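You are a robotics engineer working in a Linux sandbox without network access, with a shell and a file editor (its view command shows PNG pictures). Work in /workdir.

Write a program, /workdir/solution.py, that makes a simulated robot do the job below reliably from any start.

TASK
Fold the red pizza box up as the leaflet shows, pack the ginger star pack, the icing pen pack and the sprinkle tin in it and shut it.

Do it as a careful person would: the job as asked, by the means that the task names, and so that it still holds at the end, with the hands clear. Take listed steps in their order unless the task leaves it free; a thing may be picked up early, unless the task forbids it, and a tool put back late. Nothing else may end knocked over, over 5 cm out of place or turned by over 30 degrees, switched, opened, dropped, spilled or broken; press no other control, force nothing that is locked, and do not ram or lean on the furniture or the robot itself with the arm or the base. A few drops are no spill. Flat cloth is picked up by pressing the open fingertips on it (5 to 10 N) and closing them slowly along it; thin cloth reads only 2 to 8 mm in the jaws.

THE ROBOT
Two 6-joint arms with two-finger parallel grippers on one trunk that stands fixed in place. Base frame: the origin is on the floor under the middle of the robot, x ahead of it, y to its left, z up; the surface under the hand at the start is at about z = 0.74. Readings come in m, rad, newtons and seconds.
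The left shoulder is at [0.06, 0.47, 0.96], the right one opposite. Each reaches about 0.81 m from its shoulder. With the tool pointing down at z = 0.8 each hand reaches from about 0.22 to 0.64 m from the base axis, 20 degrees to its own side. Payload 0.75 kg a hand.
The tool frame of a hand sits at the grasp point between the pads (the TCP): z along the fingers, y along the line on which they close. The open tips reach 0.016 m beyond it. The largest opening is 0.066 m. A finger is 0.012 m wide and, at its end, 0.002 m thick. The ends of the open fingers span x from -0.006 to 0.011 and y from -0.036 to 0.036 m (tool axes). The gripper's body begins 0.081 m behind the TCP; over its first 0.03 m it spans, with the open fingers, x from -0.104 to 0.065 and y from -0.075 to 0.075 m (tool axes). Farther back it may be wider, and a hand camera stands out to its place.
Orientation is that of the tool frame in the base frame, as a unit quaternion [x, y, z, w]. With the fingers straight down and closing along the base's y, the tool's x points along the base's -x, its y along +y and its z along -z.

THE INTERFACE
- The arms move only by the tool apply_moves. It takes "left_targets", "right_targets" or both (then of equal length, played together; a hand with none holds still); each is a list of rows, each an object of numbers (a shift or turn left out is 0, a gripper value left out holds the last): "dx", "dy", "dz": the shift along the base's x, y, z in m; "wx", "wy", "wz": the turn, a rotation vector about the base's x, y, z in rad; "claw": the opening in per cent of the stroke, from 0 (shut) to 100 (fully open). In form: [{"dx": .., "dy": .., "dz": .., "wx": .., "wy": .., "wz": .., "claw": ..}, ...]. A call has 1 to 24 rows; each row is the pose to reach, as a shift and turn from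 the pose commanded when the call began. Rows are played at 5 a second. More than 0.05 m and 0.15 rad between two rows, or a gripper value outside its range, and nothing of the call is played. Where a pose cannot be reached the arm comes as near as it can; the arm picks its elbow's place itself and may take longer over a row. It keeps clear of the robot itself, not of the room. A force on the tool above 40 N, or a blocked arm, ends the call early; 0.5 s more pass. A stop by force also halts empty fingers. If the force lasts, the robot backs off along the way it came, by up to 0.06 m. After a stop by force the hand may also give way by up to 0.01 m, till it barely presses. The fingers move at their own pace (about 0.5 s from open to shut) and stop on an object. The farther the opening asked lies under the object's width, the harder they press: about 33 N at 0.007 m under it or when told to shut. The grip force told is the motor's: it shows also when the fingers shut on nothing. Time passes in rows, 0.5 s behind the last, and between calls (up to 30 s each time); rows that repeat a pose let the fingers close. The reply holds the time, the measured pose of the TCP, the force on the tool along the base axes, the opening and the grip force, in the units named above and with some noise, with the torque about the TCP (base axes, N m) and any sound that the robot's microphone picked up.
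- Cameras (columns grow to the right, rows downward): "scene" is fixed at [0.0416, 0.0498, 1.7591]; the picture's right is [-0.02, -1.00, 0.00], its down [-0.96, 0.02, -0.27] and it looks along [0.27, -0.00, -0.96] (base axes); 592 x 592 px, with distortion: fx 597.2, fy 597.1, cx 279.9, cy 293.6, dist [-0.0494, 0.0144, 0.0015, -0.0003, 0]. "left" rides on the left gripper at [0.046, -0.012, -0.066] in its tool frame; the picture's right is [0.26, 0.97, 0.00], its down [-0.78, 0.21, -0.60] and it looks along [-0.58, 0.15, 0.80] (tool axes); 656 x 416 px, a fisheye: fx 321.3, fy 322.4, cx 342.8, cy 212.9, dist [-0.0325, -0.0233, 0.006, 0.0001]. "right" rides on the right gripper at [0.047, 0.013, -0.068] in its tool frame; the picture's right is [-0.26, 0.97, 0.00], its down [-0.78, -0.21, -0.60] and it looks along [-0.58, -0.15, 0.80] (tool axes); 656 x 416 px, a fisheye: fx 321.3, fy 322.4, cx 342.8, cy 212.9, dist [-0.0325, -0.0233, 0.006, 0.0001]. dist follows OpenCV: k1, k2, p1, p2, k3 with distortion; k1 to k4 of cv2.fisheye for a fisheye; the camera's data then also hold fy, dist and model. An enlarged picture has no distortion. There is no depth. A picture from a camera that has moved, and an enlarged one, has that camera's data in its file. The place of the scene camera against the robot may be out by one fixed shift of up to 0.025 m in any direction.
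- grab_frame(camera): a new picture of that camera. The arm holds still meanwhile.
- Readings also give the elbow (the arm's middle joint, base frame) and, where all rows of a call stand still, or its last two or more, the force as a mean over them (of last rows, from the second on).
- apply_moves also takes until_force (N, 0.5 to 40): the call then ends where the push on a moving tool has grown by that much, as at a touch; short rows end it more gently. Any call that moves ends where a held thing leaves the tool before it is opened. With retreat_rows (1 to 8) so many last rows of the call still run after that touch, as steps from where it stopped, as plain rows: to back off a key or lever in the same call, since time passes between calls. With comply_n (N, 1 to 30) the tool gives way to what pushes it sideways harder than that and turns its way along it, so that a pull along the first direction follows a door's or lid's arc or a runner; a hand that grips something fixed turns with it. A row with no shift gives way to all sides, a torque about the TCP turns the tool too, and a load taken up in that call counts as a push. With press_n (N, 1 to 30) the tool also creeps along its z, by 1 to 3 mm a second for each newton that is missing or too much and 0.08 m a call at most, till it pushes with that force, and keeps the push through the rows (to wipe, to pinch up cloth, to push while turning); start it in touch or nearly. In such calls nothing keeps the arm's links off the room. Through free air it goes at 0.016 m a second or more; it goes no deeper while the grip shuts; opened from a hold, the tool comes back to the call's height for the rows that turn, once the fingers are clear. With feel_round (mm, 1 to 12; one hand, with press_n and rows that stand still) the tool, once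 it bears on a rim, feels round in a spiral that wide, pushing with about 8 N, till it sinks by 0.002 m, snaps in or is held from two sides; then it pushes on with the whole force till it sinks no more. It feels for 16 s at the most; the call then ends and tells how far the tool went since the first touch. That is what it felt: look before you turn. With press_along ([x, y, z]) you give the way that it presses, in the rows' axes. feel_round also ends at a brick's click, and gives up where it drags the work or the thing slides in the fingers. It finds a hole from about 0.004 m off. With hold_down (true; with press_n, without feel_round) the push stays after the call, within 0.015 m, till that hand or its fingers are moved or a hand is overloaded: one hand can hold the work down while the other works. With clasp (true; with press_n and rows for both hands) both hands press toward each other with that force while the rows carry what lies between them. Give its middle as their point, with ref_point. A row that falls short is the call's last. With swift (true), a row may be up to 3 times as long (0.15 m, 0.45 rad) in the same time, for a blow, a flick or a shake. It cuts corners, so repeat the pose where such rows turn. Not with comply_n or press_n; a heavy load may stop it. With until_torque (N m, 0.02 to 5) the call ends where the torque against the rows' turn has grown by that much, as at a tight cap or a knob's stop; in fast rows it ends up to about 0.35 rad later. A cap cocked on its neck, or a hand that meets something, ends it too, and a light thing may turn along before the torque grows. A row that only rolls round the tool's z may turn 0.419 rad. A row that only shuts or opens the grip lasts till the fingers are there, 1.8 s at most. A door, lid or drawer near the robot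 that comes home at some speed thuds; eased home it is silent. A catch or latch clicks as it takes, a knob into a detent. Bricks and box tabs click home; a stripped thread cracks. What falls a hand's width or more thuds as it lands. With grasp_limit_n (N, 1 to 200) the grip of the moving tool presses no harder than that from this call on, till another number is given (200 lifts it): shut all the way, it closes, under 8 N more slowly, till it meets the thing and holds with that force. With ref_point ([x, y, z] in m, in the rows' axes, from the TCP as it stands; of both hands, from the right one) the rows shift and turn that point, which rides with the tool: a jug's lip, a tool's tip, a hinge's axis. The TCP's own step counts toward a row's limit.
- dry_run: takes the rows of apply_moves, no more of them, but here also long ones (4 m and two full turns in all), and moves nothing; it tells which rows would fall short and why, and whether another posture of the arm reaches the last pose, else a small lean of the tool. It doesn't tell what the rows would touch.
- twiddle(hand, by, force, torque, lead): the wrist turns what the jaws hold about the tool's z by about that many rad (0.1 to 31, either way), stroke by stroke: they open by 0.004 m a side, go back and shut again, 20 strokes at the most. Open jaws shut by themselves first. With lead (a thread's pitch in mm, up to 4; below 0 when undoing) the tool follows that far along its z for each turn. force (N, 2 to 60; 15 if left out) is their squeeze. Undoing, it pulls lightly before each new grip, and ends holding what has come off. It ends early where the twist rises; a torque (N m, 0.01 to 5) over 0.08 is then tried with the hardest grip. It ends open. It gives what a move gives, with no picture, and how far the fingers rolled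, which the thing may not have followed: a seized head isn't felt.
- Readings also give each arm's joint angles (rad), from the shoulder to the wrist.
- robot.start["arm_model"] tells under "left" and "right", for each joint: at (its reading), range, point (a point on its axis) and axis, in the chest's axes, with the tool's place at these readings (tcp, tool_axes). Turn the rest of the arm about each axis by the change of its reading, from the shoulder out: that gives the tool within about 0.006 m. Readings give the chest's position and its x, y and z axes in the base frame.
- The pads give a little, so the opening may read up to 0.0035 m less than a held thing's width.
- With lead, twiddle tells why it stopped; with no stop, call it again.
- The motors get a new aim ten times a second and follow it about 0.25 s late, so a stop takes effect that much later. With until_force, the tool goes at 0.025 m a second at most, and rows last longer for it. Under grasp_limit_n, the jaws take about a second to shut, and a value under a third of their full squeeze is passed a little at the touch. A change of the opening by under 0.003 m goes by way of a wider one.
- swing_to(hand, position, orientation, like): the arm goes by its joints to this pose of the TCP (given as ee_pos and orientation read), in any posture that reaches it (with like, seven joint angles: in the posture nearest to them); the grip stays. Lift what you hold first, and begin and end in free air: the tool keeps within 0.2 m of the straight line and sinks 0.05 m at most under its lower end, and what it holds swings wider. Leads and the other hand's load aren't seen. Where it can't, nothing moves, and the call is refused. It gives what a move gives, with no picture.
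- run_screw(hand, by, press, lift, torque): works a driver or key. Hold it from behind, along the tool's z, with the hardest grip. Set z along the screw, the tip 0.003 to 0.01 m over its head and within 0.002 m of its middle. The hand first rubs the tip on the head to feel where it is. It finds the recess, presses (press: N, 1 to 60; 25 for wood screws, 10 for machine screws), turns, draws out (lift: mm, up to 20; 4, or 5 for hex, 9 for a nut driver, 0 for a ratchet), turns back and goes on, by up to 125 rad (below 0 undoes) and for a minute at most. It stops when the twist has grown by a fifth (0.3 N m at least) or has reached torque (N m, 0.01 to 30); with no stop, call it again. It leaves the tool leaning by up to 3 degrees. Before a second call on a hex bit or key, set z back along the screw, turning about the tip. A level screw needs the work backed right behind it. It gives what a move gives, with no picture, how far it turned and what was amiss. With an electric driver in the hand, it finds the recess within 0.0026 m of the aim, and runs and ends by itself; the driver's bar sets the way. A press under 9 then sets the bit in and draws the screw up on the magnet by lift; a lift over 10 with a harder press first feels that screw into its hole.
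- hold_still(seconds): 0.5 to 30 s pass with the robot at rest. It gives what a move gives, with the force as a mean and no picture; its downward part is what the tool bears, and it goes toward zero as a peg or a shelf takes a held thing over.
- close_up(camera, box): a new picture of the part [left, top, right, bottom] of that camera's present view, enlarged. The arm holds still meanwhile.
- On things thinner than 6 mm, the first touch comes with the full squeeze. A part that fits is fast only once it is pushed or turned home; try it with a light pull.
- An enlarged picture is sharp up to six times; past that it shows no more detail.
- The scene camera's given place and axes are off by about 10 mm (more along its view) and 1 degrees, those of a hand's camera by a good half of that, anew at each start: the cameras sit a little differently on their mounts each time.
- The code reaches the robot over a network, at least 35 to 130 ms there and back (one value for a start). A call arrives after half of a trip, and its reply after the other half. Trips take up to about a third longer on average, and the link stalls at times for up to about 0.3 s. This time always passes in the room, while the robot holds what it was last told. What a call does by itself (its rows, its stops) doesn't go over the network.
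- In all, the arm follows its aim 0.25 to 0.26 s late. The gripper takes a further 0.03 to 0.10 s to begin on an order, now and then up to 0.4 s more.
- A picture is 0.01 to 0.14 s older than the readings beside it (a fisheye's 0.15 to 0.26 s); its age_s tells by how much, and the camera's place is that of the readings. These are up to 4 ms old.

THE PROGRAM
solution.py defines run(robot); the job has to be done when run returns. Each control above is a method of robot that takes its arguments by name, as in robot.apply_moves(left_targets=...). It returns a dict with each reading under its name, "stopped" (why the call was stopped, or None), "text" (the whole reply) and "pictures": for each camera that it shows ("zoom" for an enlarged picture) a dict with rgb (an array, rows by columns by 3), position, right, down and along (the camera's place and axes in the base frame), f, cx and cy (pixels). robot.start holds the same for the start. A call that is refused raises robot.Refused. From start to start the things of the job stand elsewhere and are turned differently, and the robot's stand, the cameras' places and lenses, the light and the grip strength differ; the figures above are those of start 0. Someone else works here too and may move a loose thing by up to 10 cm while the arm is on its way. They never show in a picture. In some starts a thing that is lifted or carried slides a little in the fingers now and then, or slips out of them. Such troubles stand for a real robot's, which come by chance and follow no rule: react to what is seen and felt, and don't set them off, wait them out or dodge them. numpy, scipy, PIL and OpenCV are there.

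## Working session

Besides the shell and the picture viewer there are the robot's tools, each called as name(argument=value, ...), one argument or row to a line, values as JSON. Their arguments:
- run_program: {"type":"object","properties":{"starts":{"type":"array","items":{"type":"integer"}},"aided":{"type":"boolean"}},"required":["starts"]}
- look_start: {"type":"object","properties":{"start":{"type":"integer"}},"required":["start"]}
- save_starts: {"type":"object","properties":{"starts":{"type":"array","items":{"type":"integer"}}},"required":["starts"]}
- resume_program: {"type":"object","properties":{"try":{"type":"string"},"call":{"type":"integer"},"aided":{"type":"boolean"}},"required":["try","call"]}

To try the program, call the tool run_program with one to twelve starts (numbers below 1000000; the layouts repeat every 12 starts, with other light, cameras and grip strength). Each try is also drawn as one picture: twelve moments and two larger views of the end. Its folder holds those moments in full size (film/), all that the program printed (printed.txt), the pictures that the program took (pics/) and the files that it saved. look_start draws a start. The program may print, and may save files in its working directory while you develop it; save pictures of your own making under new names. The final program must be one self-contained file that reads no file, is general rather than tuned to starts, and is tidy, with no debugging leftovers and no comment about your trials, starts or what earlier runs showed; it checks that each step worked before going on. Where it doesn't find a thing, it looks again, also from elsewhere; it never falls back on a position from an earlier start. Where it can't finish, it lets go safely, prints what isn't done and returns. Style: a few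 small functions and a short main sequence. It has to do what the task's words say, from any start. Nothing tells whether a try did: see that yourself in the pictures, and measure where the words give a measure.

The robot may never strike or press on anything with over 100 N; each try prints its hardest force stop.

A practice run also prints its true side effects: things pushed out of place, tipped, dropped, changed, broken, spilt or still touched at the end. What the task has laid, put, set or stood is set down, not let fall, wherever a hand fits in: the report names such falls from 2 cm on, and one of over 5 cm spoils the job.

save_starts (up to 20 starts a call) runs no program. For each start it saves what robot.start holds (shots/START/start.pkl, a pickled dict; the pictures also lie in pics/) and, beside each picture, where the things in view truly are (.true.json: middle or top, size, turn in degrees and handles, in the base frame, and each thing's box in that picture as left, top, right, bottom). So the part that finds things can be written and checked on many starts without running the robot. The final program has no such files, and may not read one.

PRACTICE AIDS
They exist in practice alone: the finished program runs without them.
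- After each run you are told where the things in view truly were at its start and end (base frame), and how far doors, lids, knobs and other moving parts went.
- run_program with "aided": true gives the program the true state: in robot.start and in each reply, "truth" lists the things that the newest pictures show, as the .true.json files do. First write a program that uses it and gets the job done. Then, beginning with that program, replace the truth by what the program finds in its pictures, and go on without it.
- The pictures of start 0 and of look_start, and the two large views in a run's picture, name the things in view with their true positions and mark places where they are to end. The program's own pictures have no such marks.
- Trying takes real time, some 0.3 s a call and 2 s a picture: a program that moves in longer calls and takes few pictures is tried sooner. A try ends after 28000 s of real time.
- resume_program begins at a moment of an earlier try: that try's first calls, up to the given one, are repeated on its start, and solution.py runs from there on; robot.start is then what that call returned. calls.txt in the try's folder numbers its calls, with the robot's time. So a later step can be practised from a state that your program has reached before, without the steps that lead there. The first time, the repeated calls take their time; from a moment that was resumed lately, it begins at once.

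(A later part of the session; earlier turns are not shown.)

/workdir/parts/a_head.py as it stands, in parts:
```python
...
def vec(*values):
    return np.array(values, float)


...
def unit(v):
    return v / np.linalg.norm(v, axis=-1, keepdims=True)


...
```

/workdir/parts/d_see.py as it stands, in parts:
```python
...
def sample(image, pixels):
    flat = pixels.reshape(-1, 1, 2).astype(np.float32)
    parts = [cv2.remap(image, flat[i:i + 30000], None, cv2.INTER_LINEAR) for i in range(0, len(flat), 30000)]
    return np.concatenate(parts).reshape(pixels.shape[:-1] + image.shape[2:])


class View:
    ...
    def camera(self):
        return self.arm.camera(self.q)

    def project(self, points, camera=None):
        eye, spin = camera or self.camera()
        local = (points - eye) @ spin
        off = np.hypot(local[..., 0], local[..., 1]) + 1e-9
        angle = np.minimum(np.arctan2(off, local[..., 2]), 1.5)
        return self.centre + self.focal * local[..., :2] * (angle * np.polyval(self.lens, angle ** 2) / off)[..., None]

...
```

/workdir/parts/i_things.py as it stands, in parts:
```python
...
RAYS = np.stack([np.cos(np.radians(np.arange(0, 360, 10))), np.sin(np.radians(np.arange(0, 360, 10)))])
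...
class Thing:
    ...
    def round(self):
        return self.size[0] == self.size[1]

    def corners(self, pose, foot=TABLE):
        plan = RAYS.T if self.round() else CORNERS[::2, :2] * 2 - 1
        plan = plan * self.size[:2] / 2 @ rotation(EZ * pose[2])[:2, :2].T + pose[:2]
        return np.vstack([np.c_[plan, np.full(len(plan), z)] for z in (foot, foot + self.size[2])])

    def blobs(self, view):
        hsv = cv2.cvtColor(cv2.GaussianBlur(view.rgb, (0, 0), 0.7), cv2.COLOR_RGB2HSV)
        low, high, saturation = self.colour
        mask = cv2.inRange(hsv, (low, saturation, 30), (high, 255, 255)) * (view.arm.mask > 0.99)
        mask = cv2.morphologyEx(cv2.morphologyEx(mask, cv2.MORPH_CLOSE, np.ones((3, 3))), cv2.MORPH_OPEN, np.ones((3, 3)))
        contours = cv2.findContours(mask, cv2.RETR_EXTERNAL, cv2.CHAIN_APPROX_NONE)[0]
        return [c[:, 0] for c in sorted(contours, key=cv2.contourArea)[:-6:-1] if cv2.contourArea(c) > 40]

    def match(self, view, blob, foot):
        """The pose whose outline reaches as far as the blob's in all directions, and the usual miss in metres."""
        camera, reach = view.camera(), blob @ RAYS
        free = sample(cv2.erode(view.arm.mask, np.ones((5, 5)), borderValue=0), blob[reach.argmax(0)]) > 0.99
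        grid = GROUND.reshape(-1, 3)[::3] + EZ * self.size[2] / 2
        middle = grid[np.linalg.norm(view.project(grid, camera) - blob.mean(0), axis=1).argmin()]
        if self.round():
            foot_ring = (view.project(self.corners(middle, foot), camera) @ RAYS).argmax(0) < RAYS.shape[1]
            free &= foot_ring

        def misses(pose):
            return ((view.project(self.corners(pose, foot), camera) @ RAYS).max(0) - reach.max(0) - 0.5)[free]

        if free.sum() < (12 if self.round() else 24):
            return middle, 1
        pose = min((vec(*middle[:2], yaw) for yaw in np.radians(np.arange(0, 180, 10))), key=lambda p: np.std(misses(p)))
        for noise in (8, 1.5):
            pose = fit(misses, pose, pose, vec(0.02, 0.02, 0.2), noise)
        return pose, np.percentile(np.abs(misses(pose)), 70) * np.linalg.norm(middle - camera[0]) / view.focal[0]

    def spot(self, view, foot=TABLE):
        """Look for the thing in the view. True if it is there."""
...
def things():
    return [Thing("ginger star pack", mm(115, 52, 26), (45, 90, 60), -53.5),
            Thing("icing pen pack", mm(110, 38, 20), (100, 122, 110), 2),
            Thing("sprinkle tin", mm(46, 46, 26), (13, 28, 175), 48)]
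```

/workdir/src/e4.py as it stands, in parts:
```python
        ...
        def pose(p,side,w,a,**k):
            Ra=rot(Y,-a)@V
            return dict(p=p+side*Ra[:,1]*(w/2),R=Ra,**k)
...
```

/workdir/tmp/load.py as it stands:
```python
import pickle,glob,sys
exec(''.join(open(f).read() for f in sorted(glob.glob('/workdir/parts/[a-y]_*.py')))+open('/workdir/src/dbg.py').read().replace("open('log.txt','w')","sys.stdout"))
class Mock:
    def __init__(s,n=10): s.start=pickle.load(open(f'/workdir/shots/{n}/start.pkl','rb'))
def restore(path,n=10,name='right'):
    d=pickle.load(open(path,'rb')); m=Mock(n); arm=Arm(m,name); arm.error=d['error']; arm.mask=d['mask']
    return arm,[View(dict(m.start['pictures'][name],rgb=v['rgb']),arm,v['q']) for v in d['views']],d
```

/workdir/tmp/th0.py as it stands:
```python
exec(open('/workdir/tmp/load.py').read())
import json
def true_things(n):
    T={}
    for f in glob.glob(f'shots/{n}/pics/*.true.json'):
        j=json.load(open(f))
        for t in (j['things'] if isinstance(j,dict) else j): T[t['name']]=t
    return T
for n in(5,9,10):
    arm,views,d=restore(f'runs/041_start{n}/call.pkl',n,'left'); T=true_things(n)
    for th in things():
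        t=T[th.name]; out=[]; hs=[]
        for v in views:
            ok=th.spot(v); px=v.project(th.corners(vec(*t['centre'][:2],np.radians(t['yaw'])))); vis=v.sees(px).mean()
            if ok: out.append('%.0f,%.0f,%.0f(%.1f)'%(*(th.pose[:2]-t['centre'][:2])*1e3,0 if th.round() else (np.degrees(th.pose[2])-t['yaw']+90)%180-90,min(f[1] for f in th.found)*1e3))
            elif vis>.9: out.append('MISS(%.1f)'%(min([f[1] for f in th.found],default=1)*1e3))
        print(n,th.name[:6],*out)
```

View /workdir/tmp/m.png

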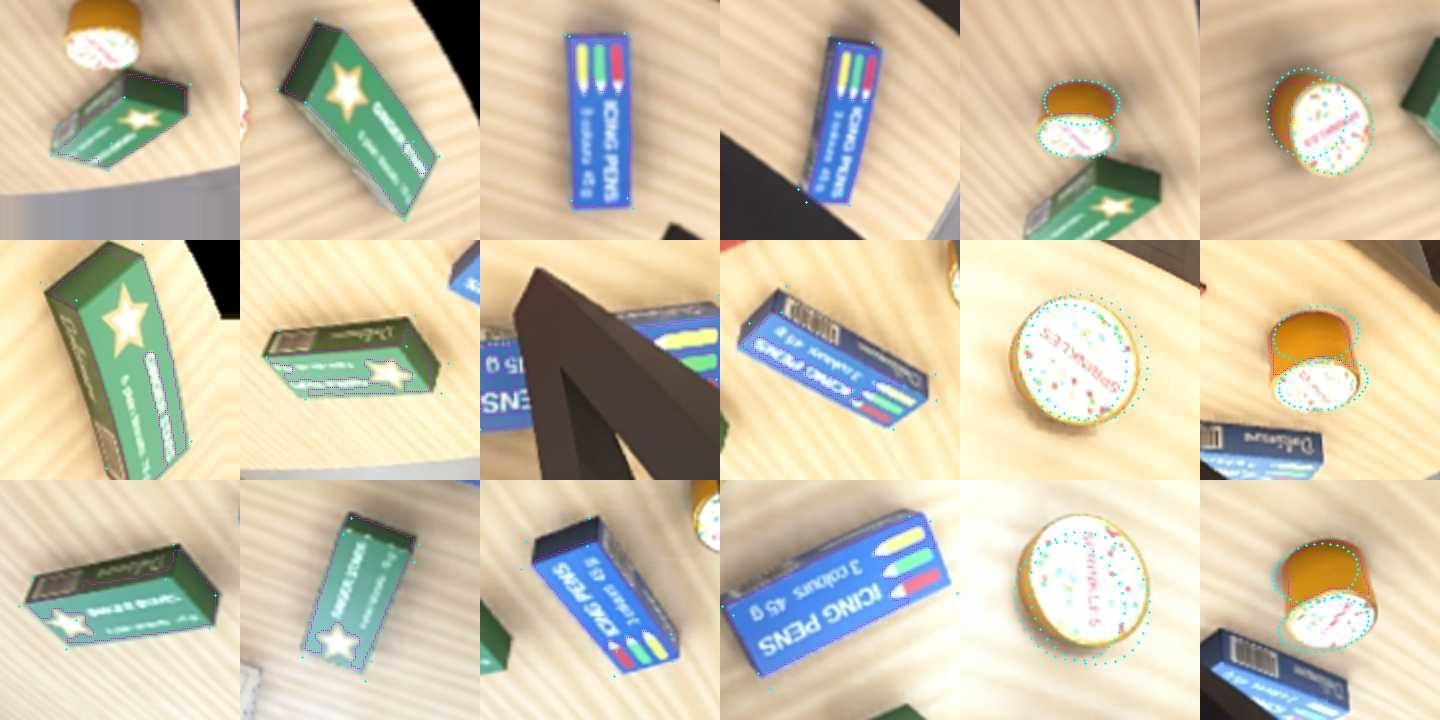

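```bash
cd /workdir; python3 - <<'E'
s=open('parts/i_things.py').read()
s=s.replace('''            return ((view.project(self.corners(pose, foot), camera) @ RAYS).max(0) - reach.max(0) - 0.5)[free]
''','''            lower, upper = np.split(view.project(self.corners(pose, foot), camera) @ RAYS, 2)
            least = lower if self.round() else upper
            return (np.clip(seen, least.max(0), np.maximum(lower, upper).max(0)) - seen)[free]
''')
s=s.replace('''        camera, reach = view.camera(), blob @ RAYS
''','''        camera, reach, seen = view.camera(), blob @ RAYS, (blob @ RAYS).max(0) + 0.7
''')
s=s.replace("for noise in (8, 1.5):","for noise in (8, 3, 1.5):")
open('parts/i_things.py','w').write(s)
E
python3 tmp/th0.py; cat > tmp/th2.py <<'E'
exec(open('/workdir/tmp/th0.py').read().split('for n in(5')[0])
arm,views,d=restore(f'runs/041_start5/call.pkl',5,'left'); th=things()[1]
for v in views:
    th.spot(v); print([(len(b),b.mean(0).round(),f[0].round(3),round(f[1],4)) for b,f in zip(th.blobs(v),th.found)])
print(true_things(5)[th.name])
E
python3 tmp/th2.py
```

```text
began 01:51:16
5 ginger -2,-3,-2(1.3) -3,-3,2(0.9) -4,-5,4(0.6)
5 icing  MISS(8.8) MISS(17.5)
5 sprink 5,-3,0(1.6) 3,0,0(1.4) 7,6,0(2.0) 3,2,0(1.1)
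9 ginger 1,-3,1(1.0) 0,-4,5(1.4) 3,-6,6(1.6) 1,-2,2(0.9)
9 icing  MISS(19.9) MISS(14.7) MISS(9.4) MISS(35.5)
9 sprink MISS(1000.0) MISS(1000.0) 0,-3,0(0.5) 5,-0,0(0.4) MISS(1000.0)
10 ginger -8,-0,-2(0.8) -11,-3,-0(1.1) -15,-5,1(1.8) -7,-1,3(0.7) -16,4,1(2.3) -7,2,-2(0.4)
10 icing  -6,-2,-1(2.1) -5,-1,-1(1.0) -6,-2,-2(0.8)
10 sprink MISS(1000.0) -4,2,0(0.5) MISS(1000.0)
began 01:51:19
[(177, array([576., 222.]), array([0.334, 0.373, 0.449]), np.float64(0.0088)), (48, array([584., 180.]), array([0.266, 0.396, 1.753]), np.float64(0.0488))]
[(191, array([419., 140.]), array([0.357, 0.379, 0.377]), np.float64(0.0175)), (94, array([413.,  94.]), array([0.325, 0.333, 2.536]), np.float64(0.0552))]
[]
[]
[]
[]
[]
[]
[(50, array([536., 347.]), array([0.354, 0.392, 0.75 ]), 1)]
[]
[]
{'name': 'icing pen pack', 'centre': [0.328, 0.369, 0.75], 'size': [0.11, 0.038, 0.02], 'yaw': 20.0, 'tilt': 0, 'foot_top_z': [0.74, 0.76], 'box': [378, -32, 430, 70]}
```

```bash
cd /workdir; python3 - <<'E'
s=open('parts/i_things.py').read()
s=s.replace("cv2.morphologyEx(cv2.morphologyEx(mask, cv2.MORPH_CLOSE, np.ones((3, 3))), cv2.MORPH_OPEN, np.ones((3, 3)))","cv2.morphologyEx(mask, cv2.MORPH_CLOSE, np.ones((7, 7)))")
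open('parts/i_things.py','w').write(s)
E
python3 tmp/th0.py; cat > tmp/th3.py <<'E'
exec(open('/workdir/tmp/th0.py').read().split('for n in(5')[0])
for n in(5,9,10):
    arm,views,d=restore(f'runs/041_start{n}/call.pkl',n,'left'); T=true_things(n); th=things()[2]
    for v in views:
        if th.spot(v):
            hsv=cv2.cvtColor(cv2.GaussianBlur(v.rgb,(0,0),.7),cv2.COLOR_RGB2HSV); c=v.project(vec(*th.pose[:2],.753)); e=v.camera()[0]
            d=unit((e-vec(*th.pose[:2],0))*vec(1,1,0)); P=[vec(*th.pose[:2],z)+d*r for r,z in((.023,.762),(.023,.753),(.023,.744),(.027,.74),(.033,.74),(.06,.74))]
            print(n,[tuple(int(a) for a in sample(hsv,v.project(p)[None])[0]) for p in P])
E
python3 tmp/th3.py
```

```text
began 01:51:33
5 ginger -2,-3,-2(1.1) -2,-3,1(0.5) -3,-5,3(0.6)
5 icing  -0,-2,1(1.6) 0,-1,-1(1.7)
5 sprink 5,-3,0(1.6) 3,0,0(1.4) 7,6,0(2.2) 3,2,0(1.1)
9 ginger 1,-2,1(0.9) 2,-4,3(0.9) 3,-6,6(1.6) 2,-3,1(0.4)
9 icing  MISS(3.1) 3,-2,0(2.1) 4,-0,-4(1.3) MISS(35.0)
9 sprink MISS(1000.0) MISS(1000.0) 0,-3,0(0.5) 5,-0,0(0.4) MISS(1000.0)
10 ginger -8,-2,0(0.7) -11,-3,-0(1.1) -11,-3,1(0.7) -7,-2,2(0.6) -11,2,-2(0.6) -7,2,-2(0.4)
10 icing  -7,-3,0(1.8) -6,-2,-0(1.1) -14,2,-19(2.8) -6,-2,-1(0.7)
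10 sprink MISS(1000.0) -4,2,0(0.5) MISS(1000.0)
began 01:51:36
5 [(24, 99, 220), (18, 211, 150), (17, 203, 130), (16, 103, 134), (14, 74, 153), (16, 68, 211)]
5 [(20, 152, 211), (17, 205, 158), (17, 199, 129), (15, 82, 153), (16, 73, 177), (15, 76, 214)]
5 [(16, 75, 56), (17, 201, 150), (18, 238, 132), (16, 128, 143), (15, 75, 188), (16, 73, 217)]
5 [(19, 207, 197), (18, 225, 175), (18, 228, 141), (16, 98, 170), (16, 83, 184), (16, 75, 225)]
9 [(20, 181, 246), (19, 219, 235), (18, 220, 188), (17, 112, 176), (20, 75, 255), (26, 51, 254)]
9 [(18, 222, 233), (18, 235, 224), (17, 240, 173), (18, 98, 234), (19, 85, 251), (22, 75, 255)]
10 [(19, 217, 204), (19, 228, 200), (19, 234, 149), (17, 70, 190), (18, 61, 219), (20, 59, 236)]
```

```bash
cd /workdir && ls && wc -l parts/*.py src/dbg.py src/y10.py && cat mk.sh
```

```text
last.sh
mk.sh
mont.py
parts
parts_v1
parts_v2
pics
runs
shots
solution.py
src
start0
tmp
Run 043: DWELL matters (8 s at 147 -> rest 85; quick 160 -> 86). Hard side press bends ears back -33 (then finger lands on them). New ear stroke OK 6/7 (jam = outer finger hits side end; more clearance). Tilt+prop scoop works, top breaks first; hand-over must open with small lean (outer finger dragged chain). Scoop hand hits items if box y>-.04. Lid push+tuck works; back wall stays up. carry only if side>=75.
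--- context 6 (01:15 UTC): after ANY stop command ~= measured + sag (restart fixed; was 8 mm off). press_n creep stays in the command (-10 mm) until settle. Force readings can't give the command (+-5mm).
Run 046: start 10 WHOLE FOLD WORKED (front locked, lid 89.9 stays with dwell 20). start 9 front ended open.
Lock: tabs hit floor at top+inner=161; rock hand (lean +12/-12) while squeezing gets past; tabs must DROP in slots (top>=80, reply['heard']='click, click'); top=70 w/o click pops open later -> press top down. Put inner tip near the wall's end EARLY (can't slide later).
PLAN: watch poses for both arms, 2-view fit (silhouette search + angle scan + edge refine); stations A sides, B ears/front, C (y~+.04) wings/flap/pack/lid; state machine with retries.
   47 parts/a_head.py
  285 parts/b_arm.py
  108 parts/c_box.py
  195 parts/d_see.py
  109 parts/e_calibrate.py
  115 parts/f_fold.py
  251 parts/g_pair.py
   43 parts/h_place.py
   68 parts/i_things.py
  132 src/dbg.py
   23 src/y10.py
 1376 total
#!/bin/bash
# ./mk.sh            final program
# ./mk.sh exp.py     parts + debugging helpers + experiment
cd /workdir
if [ -z "$1" ]; then cat parts/[a-z]_*.py > solution.py; else cat parts/[a-y]_*.py src/dbg.py "$1" > solution.py; fi
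```

```bash
cd /workdir && cat parts/a_head.py parts/b_arm.py parts/c_box.py
```

```text
"""Fold the red pizza box, pack the three things into it and shut it."""
import re
from dataclasses import dataclass, field, replace
from itertools import product

import cv2
import numpy as np
from scipy.spatial.transform import Rotation

TABLE, CARD, JAWS = 0.74, 0.003, 0.066
EX, EY, EZ = np.eye(3)


class Failed(Exception):
    """A step could not be done."""


def vec(*values):
    return np.array(values, float)


def mm(*values):
    return vec(*values) / 1000


def unit(v):
    return v / np.linalg.norm(v, axis=-1, keepdims=True)


def rotation(v):
    return cv2.Rodrigues(np.asarray(v, float))[0]


def turn(axis, degrees):
    return rotation(axis * np.radians(degrees))


def rotvec(matrix):
    return Rotation.from_matrix(matrix).as_rotvec()


def axes(z, y):
    """The orientation with this z axis whose y axis is as near to y as can be."""
    z = unit(z)
    y = unit(y - z * (y @ z))
    return np.stack([np.cross(y, z), y, z], 1)


# ---------------------------------------------------------------- the arms

UPPER_ARM, FOREARM, HAND = vec(0.05955, 0, 0.3), 0.3, 0.2
JOINT_LOW, JOINT_HIGH = vec(-2.0, -1.2, 0.5, -2.4, 0.2, -3.0), vec(2.0, 1.17, 2.8, 2.4, 2.1, 3.0)
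JOINT_SLACK = vec(5.3, 11, 8.5, 3, 3, 4.7) / 1000
JOINT_STIFFNESS = vec(100, 240, 240, 30, 70, 15)
TIP = mm(3.7, 0, 17)
BODY = np.array([[(-25, -78, -111), (25, 78, -81)], [(-110, -27, -130), (25, 27, -81)], [(25, -35, -111), (68, 35, -60)],
                 [(-35, -35, -240), (35, 35, -111)], [(-25, -27, -81), (25, 27, -50)], [(-13, -15, -50), (16, 15, -18)]]) / 1000
CORNERS = np.mgrid[:2, :2, :2].reshape(3, -1).T
LATTICE = np.mgrid[:4, :4, :4].reshape(3, -1).T / 3


def forward(q):
    """TCP, tool axes and joint axes (points, directions), from the shoulder."""
    base = rotation(EZ * q[0])
    elbow = base @ rotation(EY * q[1]) @ UPPER_ARM
    fore = base @ rotation(EY * (q[1] + q[2]))
    wrist = elbow + FOREARM * fore[:, 2]
    rolled = fore @ rotation(EZ * q[3])
    tool = rolled @ rotation(EY * q[4]) @ rotation(EZ * q[5])
    points = np.array([EZ * 0, EZ * 0, elbow, wrist, wrist, wrist])
    directions = np.array([EZ, base[:, 1], base[:, 1], fore[:, 2], rolled[:, 1], tool[:, 2]])
    return wrist + HAND * tool[:, 2], tool, points, directions


def inverse(tcp, tool):
    """Joint angles for a TCP pose given from the shoulder, or None."""
    wrist, upper = tcp - HAND * tool[:, 2], np.linalg.norm(UPPER_ARM)
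    cosine = (wrist @ wrist - upper ** 2 - FOREARM ** 2) / (2 * upper * FOREARM)
    if abs(cosine) >= 1:
        return None
    bend, crook = np.arccos(cosine), np.arctan2(UPPER_ARM[0], UPPER_ARM[2])
    swing = np.arctan2(wrist[1], wrist[0])
    lift = np.arctan2(np.hypot(*wrist[:2]), wrist[2]) - np.arctan2(FOREARM * np.sin(bend), upper + FOREARM * cosine)
    rest = (rotation(EZ * swing) @ rotation(EY * (lift + bend))).T @ tool
    return vec(swing, lift - crook, bend + crook, np.arctan2(rest[1, 2], rest[0, 2]),
               np.arccos(np.clip(rest[2, 2], -1, 1)), np.arctan2(rest[2, 1], -rest[2, 0]))


@dataclass
class Aim:
    """A pose of the hand: `point` is the fingertip on the tool's +y or -y side (finger = 1, -1)
    or the middle between the tips (0), and `push` is the force to exert there."""
    point: np.ndarray
    tool: np.ndarray
    gap: float = JAWS
    finger: int = 0
    push: np.ndarray = field(default_factory=lambda: np.zeros(3))
    squeeze: float = 0.0
    rows: int = 1

    def tip(self, finger=0):
        return self.point + self.tool[:, 1] * (finger - self.finger) * self.gap / 2

    def blocks(self):
        """The hand without its fingertips, as blocks along the tool's axes from the middle between the tips."""
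        blocks = BODY - TIP
        blocks[-2:, :, 1] += vec(-0.5, 0.5) * self.gap
        return blocks

    def hull(self, spread=CORNERS):
        low, high = self.blocks()[:, :, None].transpose(1, 0, 2, 3)
        return self.tip() + (low + (high - low) * spread).reshape(-1, 3) @ self.tool.T

    def distance(self, points):
        low, high = self.blocks()[:, :, None].transpose(1, 0, 2, 3)
        local = (points - self.tip()) @ self.tool
        return np.maximum(low - local, local - high).max(-1).min(initial=1)

    def shifted(self, by, **changes):
        return replace(self, point=self.point + by, **changes)


def between(start, end):
    """The aims, one a row, that lead from one aim to another. The jaws go in steps of over 3 mm."""
    point, twist = start.tip(end.finger), rotvec(end.tool @ start.tool.T)
    need = max(np.linalg.norm(end.point - point) / 0.025, np.linalg.norm(twist) / 0.09)
    rows = max(end.rows, int(np.ceil(need + np.linalg.norm(end.push - start.push) / 12)))
    steps = max(int(abs(end.gap - end.squeeze - start.gap + start.squeeze) / 0.0033), 1)
    times = np.arange(1, rows + 1) / rows
    return [Aim(point + (end.point - point) * t, rotation(twist * t) @ start.tool,
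                start.gap + (end.gap - start.gap) * jaws, end.finger, start.push + (end.push - start.push) * t,
                start.squeeze + (end.squeeze - start.squeeze) * jaws)
            for t, jaws in zip(times, np.round(times * steps) / steps)]


class Arm:
    """One arm with its camera. `error` holds the joints' offsets and the shifts and turns of
    the shoulder and of the camera's mount."""

    def __init__(self, robot, name):
        self.robot, self.name, self.side = robot, name, 1 if name == "left" else -1
        self.shoulder = vec(0.06, 0.47 * self.side, 0.96)
        self.error, self.mask, self.obstacles = np.zeros(18), None, np.zeros((0, 3))
        self.reading, picture = robot.start, robot.start["pictures"][name]
        tcp, tool = self.read_pose()
        self.mount = tool.T @ (picture["position"] - tcp), tool.T @ picture_axes(picture)
        self.restart()

    def read_pose(self):
        return vec(*self.reading[self.name + "_ee_pos"]), \
            Rotation.from_quat(self.reading[self.name + "_orientation"]).as_matrix()

    def read_joints(self):
        tcp, tool = self.read_pose()
        q = inverse(tcp - self.shoulder, tool)
        if q is None:
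            q = vec(*self.reading[self.name + "_joint angles"])[[0, 1, 3, 4, 5, 6]]
            q[[0, 3, 5]] *= -self.side
        return q

    def gap(self):
        return self.reading[self.name + "_grip_width"]

    def grip(self):
        return self.reading[self.name + "_gripper_force"]

    def true_pose(self, q, error=None):
        error = self.error if error is None else error
        tcp, tool = forward(q + error[:6])[:2]
        lean = rotation(error[9:12])
        return self.shoulder + error[6:9] + lean @ tcp, lean @ tool

    def camera(self, q, error=None):
        error = self.error if error is None else error
        tcp, tool = self.true_pose(q, error)
        return tcp + tool @ (self.mount[0] + error[12:15]), tool @ rotation(error[15:]) @ self.mount[1]

    def now(self):
        tcp, tool = self.true_pose(self.read_joints())
        return Aim(tcp + tool @ TIP, tool, min(self.gap(), JAWS))

    def joints(self, aim):
        """The joint readings at which the hand truly is at this aim, or None."""
        back = rotation(-self.error[9:12])
        q = inverse(back @ (aim.tip() - aim.tool @ TIP - self.shoulder - self.error[6:9]), back @ aim.tool)
        return None if q is None else q - self.error[:6]

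    def comfort(self, *aims, avoid=np.zeros((0, 3)), floor=-9):
        """How well the aims keep off the joints' ends, the table, the robot's plate, the obstacles and
        the points to avoid (1 is ample). The reckoning ends once it is below `floor`."""
        worst, last = 1.2, None
        for aim in aims:
            q = self.joints(aim)
            if q is None or last is not None and np.abs(q - last).max() > 2:
                return -9
            worst, last = min(worst, np.min([q - JOINT_LOW, JOINT_HIGH - q]) / 0.3), q
        for aim in aims:
            if worst < floor:
                break
            hull = aim.hull()
            room = [np.min(hull[:, 2]) - TABLE, np.maximum(hull[:, 0] - 0.19, hull[:, 2] - 0.84).min(),
                    aim.distance(self.obstacles), aim.distance(avoid)]
            worst = min(worst, min(room) / 0.015)
        return worst

    def restart(self):
        """Take the measured pose as the aim, as the robot does after a stop."""
        self.aim, self.q, self.lead = self.now(), self.read_joints(), np.zeros(6)
        self.command = self.command_for(self.aim)

    def command_for(self, aim):
        """The pose to command: ahead of the joints by their friction and their give under weight and push."""
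        tcp, _, points, directions = forward(self.q)
        torque = np.cross(directions, aim.point - self.shoulder - points) @ aim.push
        for place, weight, joints in ((points[2], 7.5, 2), (points[3], 5.8, 3), (tcp, 1.4, 6)):
            torque[:joints] += weight * np.cross(directions, place - points)[:joints, 2]
        tcp, tool = forward(self.q + self.lead + torque / JOINT_STIFFNESS)[:2]
        return tcp + self.shoulder, tool

    def advance(self, aim):
        q = self.joints(aim)
        if q is None:
            raise Failed(f"the {self.name} arm cannot reach {aim.point.round(3)}")
        self.lead = np.clip(self.lead + 6 * (q - self.q), -JOINT_SLACK, JOINT_SLACK)
        self.aim, self.q = aim, q
        self.command = self.command_for(aim)

    def move(self, *aims, press=0, carrying=False, **options):
        """Pass through the aims, pressing down with this force. False if the robot stopped on the way;
        card that slips from the jaws counts as a stop only while carrying."""
        if press:
            options.update(press_n=press, press_along=[0, 0, -1])
        path = [step for start, end in zip((self.aim,) + aims, aims) for step in between(start, end)]
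        while path:
            rows, (start, start_tool) = [], self.command
            for aim in path[:24]:
                self.advance(aim)
                (tcp, tool), claw = self.command, np.clip(100 * (aim.gap - aim.squeeze) / JAWS, 0, 100)
                values = [*(tcp - start), *rotvec(tool @ start_tool.T), claw]
                rows.append(dict(zip(("dx", "dy", "dz", "wx", "wy", "wz", "claw"), map(float, values))))
            try:
                self.reading = self.robot.apply_moves(**{self.name + "_targets": rows}, **options)
            except self.robot.Refused:
                self.reading = self.robot.hold_still(seconds=0.5)
                self.restart()
                return False
            slip = re.search(r"row (\d+).*left the tool", self.reading["stopped"] or "")
            if slip: NOTE(("slip", slip[1], len(rows)))
            if self.reading["stopped"] or any("out of reach" in key for key in self.reading):
                self.restart()
                if carrying or not slip:
                    return False
            path = path[int(slip[1]) if slip else 24:]
            if slip and path:
                path = between(self.aim, path[0]) + path[1:]
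        return True

    def settle(self, aim, tolerance=0.001):
        """Go to an aim in free air and trim away what the soft joints leave over. False if something is in the way."""
        trimmed = np.zeros(6)
        for _ in range(5):
            if not self.move(aim):
                return False
            miss, off = np.clip(self.q - self.read_joints(), -0.04, 0.04), np.linalg.norm(self.now().point - aim.tip())
            self.trim(aim, miss)
            trimmed += miss
            if off < tolerance and np.abs(miss).max() < 6 * tolerance:
                break
            self.lead = np.where(np.abs(miss) > 0.001, np.sign(miss) * JOINT_SLACK, self.lead)
        if off > tolerance + 0.003:
            self.trim(aim, -np.clip(trimmed, -0.06, 0.06))
        return off <= tolerance + 0.003

    def trim(self, aim, miss):
        self.q = self.q - miss
        self.command = self.command_for(aim)

    def insist(self, aim, most):
        """Push harder, up to this force, till the hand has got to the aim."""
        way, force = unit(aim.push), np.linalg.norm(aim.push)
        while self.move(replace(aim, push=way * force, rows=3)):
            lag = (aim.tip() - self.now().point) @ way
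            NOTE("insist %.0f" % force)
            if lag < 0.0015 or force >= most:
                return True
            force = min(force + np.clip(1200 * lag, 2, 6), most)
        return False

    def travel(self, aim, height, tolerance=0.001):
        """Go to the aim by the joints, with the whole hand at least at this height on the way."""
        def raised(a):
            lowest = min(a.hull()[:, 2].min(), a.tip(1)[2], a.tip(-1)[2])
            return a.shifted(EZ * max(height - lowest, 0), push=EZ * 0, squeeze=a.squeeze, rows=1)

        start, end = raised(self.aim), raised(aim)
        first, last = self.joints(start), self.joints(end)
        if first is None or last is None:
            raise Failed(f"the {self.name} arm finds no way to {aim.point.round(3)}")
        count, way = int(np.abs(last - first).max() / 0.15) + 1, [start]
        for t in np.arange(1, count) / count:
            tcp, tool = self.true_pose(first + (last - first) * t)
            way.append(raised(replace(end, point=tcp + tool @ TIP, tool=tool, finger=0)))
        return self.move(*way, end) and self.settle(aim, tolerance)

    def park(self, height=TABLE + 0.15):
        aim = Aim(vec(0.3, 0.4 * self.side, 0.98), axes(-EZ, EY))
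        if np.linalg.norm(self.aim.tip() - aim.point) > 0.02:
            self.travel(aim, height, 0.05)

    def stances(self, target, leans):
        """Orientations of the tool that lean away from the shoulder by these angles, the least first."""
        out = unit((target - self.shoulder) * vec(1, 1, 0))
        for lean in leans:
            for heading in (0, -45, 45) if lean else (0,):
                pointing = turn(turn(EZ, heading) @ np.cross(out, EZ), lean) @ -EZ
                yield from (axes(pointing, turn(EZ, roll) @ out) for roll in range(0, 360, 45))

    def look(self):
        picture = self.robot.grab_frame(camera=self.name)["pictures"][self.name]
        return View(picture, self, self.read_joints())


def choose(options, avoid=np.zeros((0, 3)), enough=0.8):
    """The first of the options (arm, aims, ...) that is comfortable enough, or else the best, and its comfort."""
    best, most = None, -8
    for option in options:
        comfort = option[0].comfort(*option[1], avoid=avoid, floor=most)
        if comfort > most + 0.05:
            best, most = option, comfort
        if most >= enough:
            break
    return best, most

# ---------------------------------------------------------------- the box
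# Blank coordinates in mm: x across the box, y toward its front wall, the origin in the middle of its floor.

class Panel:
    """A convex piece of card that turns about a crease of its parent."""

    def __init__(self, parent, corners, pivot=(0, 0), axis=(0, 0)):
        self.parent, self.pivot, self.axis = parent, mm(*pivot, 0), vec(*axis, 0)
        self.corners = np.array([mm(x, y, 0) for x, y in corners])
        sides = np.roll(self.corners, -1, 0) - self.corners
        outward = unit(np.cross(sides, EZ))
        outward *= np.sign(outward[0] @ (self.corners[0] - self.corners.mean(0)))
        self.planes = np.vstack([EZ, -EZ, outward])
        self.offsets = np.r_[CARD / 2, CARD / 2, (outward * self.corners).sum(1)]
        rim = [(corner + side * (i + 0.5) / count, out) for corner, side, out in zip(self.corners, sides, outward)
               for count in [int(np.linalg.norm(side) / 0.004)] for i in range(count)]
        self.rim, self.rim_normals = np.array(rim).transpose(1, 0, 2)
        self.outline = (self.corners[:, None] + sides[:, None] * np.arange(4)[:, None] / 4).reshape(-1, 3)

    def covers(self, points):
        return (points @ self.planes.T < self.offsets).all(1)

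    def mark_cuts(self, panels):
        """Tell the cut rims, which are brown, from the creases, which are red like the faces."""
        self.cut = ~np.any([panel.covers(self.rim + self.rim_normals * 0.0004) for panel in panels], 0)
        self.red = (self.rim_normals @ self.planes.T > 0.999).T @ (self.cut - 0.5) <= 0


def cut_blank():
    def across(*half):
        return list(half) + [(-x, y) for x, y in half[::-1]]

    panels = {
        "floor": Panel(None, across((81.5, 86.6), (81.5, -86.5))),
        "front": Panel("floor", across((83, 139.5), (83, 94), (81.5, 86.6)), (0, 86.6), (1, 0)),
        "top": Panel("front", across((78.6, 146.6), (79, 139.5)), (0, 139.5), (1, 0)),
        "inner": Panel("top", across((75.2, 196.3), (78.6, 146.6)), (0, 146.6), (1, 0)),
        "back": Panel("floor", across((81.5, -86.5), (81.5, -139.5)), (0, -86.5), (-1, 0)),
        "lid": Panel("back", across((77.3, -139.5), (77.3, -302.7)), (0, -139.5), (-1, 0)),
        "flap": Panel("lid", across((72, -302.7), (60, -347)), (0, -302.7), (-1, 0))}
    for s in (1, -1):
        def own(*corners):
            return [(s * x, y) for x, y in corners]

        side = ("side", s)
        panels[side] = Panel("floor", own((81.5, 83.2), (134.7, 83.2), (134.7, -83.2), (81.5, -83.2)),
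                             (81.5 * s, 0), (0, -s))
        for e in (1, -1):
            ear = own((84.3, 83.2 * e), (84.3, 142.3 * e), (122.5, 142.3 * e), (132.8, 122 * e), (132.8, 83.2 * e))
            panels["ear", s, e] = Panel(side, ear, (0, 83.2 * e), (e, 0))
        wing = own((77.3, -146.5), (85, -148.5), (94.5, -155), (101.5, -162.5), (112, -178.5), (121.3, -195),
                   (121.3, -277.5), (77.3, -296))
        panels["wing", s] = Panel("lid", wing, (77.3 * s, 0), (0, -s))
        panels["tab", s] = Panel("inner", own((27, 196.3), (30, 199.6), (60.7, 199.6), (63.3, 196.3)))
    for panel in panels.values():
        panel.mark_cuts(panels.values())
    return panels


PANELS = cut_blank()


@dataclass
class Box:
    """Where the floor lies (x, y, yaw) and how far each crease is folded (degrees)."""
    pose: np.ndarray
    angles: dict = field(default_factory=dict)

    def frames(self):
        """For each panel, the turn and shift from blank coordinates to the base frame."""
        out = {"floor": (rotation(EZ * self.pose[2]), vec(*self.pose[:2], TABLE + CARD / 2))}
        for name, panel in list(PANELS.items())[1:]:
            spin, shift = out[panel.parent]
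            fold = turn(panel.axis, self.angles.get(name, 0))
            out[name] = spin @ fold, shift + spin @ (panel.pivot - fold @ panel.pivot)
        return out

    def bent(self, angles):
        return Box(self.pose, {**self.angles, **angles})

    def rims(self):
        """Points on the rims of the panels that stand up from the table."""
        points = np.vstack([PANELS[name].rim[::3] @ spin.T + shift for name, (spin, shift) in self.frames().items()])
        return points[points[:, 2] > TABLE + 0.01]

    def way(self, x, y, z=0):
        return rotation(EZ * self.pose[2]) @ vec(x, y, z)

    def at(self, x, y, z=0):
        """The point x, y mm from the floor's middle and z mm over the table."""
        return vec(*self.pose[:2], TABLE) + self.way(x, y, z) / 1000


def cast(frames, eye, points):
    """For the rays from the eye through the points: the first panel met (-1 for none) and whether on a red face."""
    nearest, which, face = np.full(len(points), np.inf), np.full(len(points), -1), np.zeros(len(points), bool)
    for index, (name, panel) in enumerate(PANELS.items()):
        spin, shift = frames[name]
        planes = panel.planes @ spin.T
        rate = (points - eye) @ planes.T + 1e-12
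        reach = (panel.offsets - planes @ (eye - shift)) / rate
        entries = np.where(rate < 0, reach, -np.inf)
        entry = entries.max(1)
        hit = (entry < np.where(rate > 0, reach, np.inf).min(1)) & (entry > 0) & (entry < nearest)
        nearest[hit], which[hit], face[hit] = entry[hit], index, panel.red[entries.argmax(1)[hit]]
    return which, face
```

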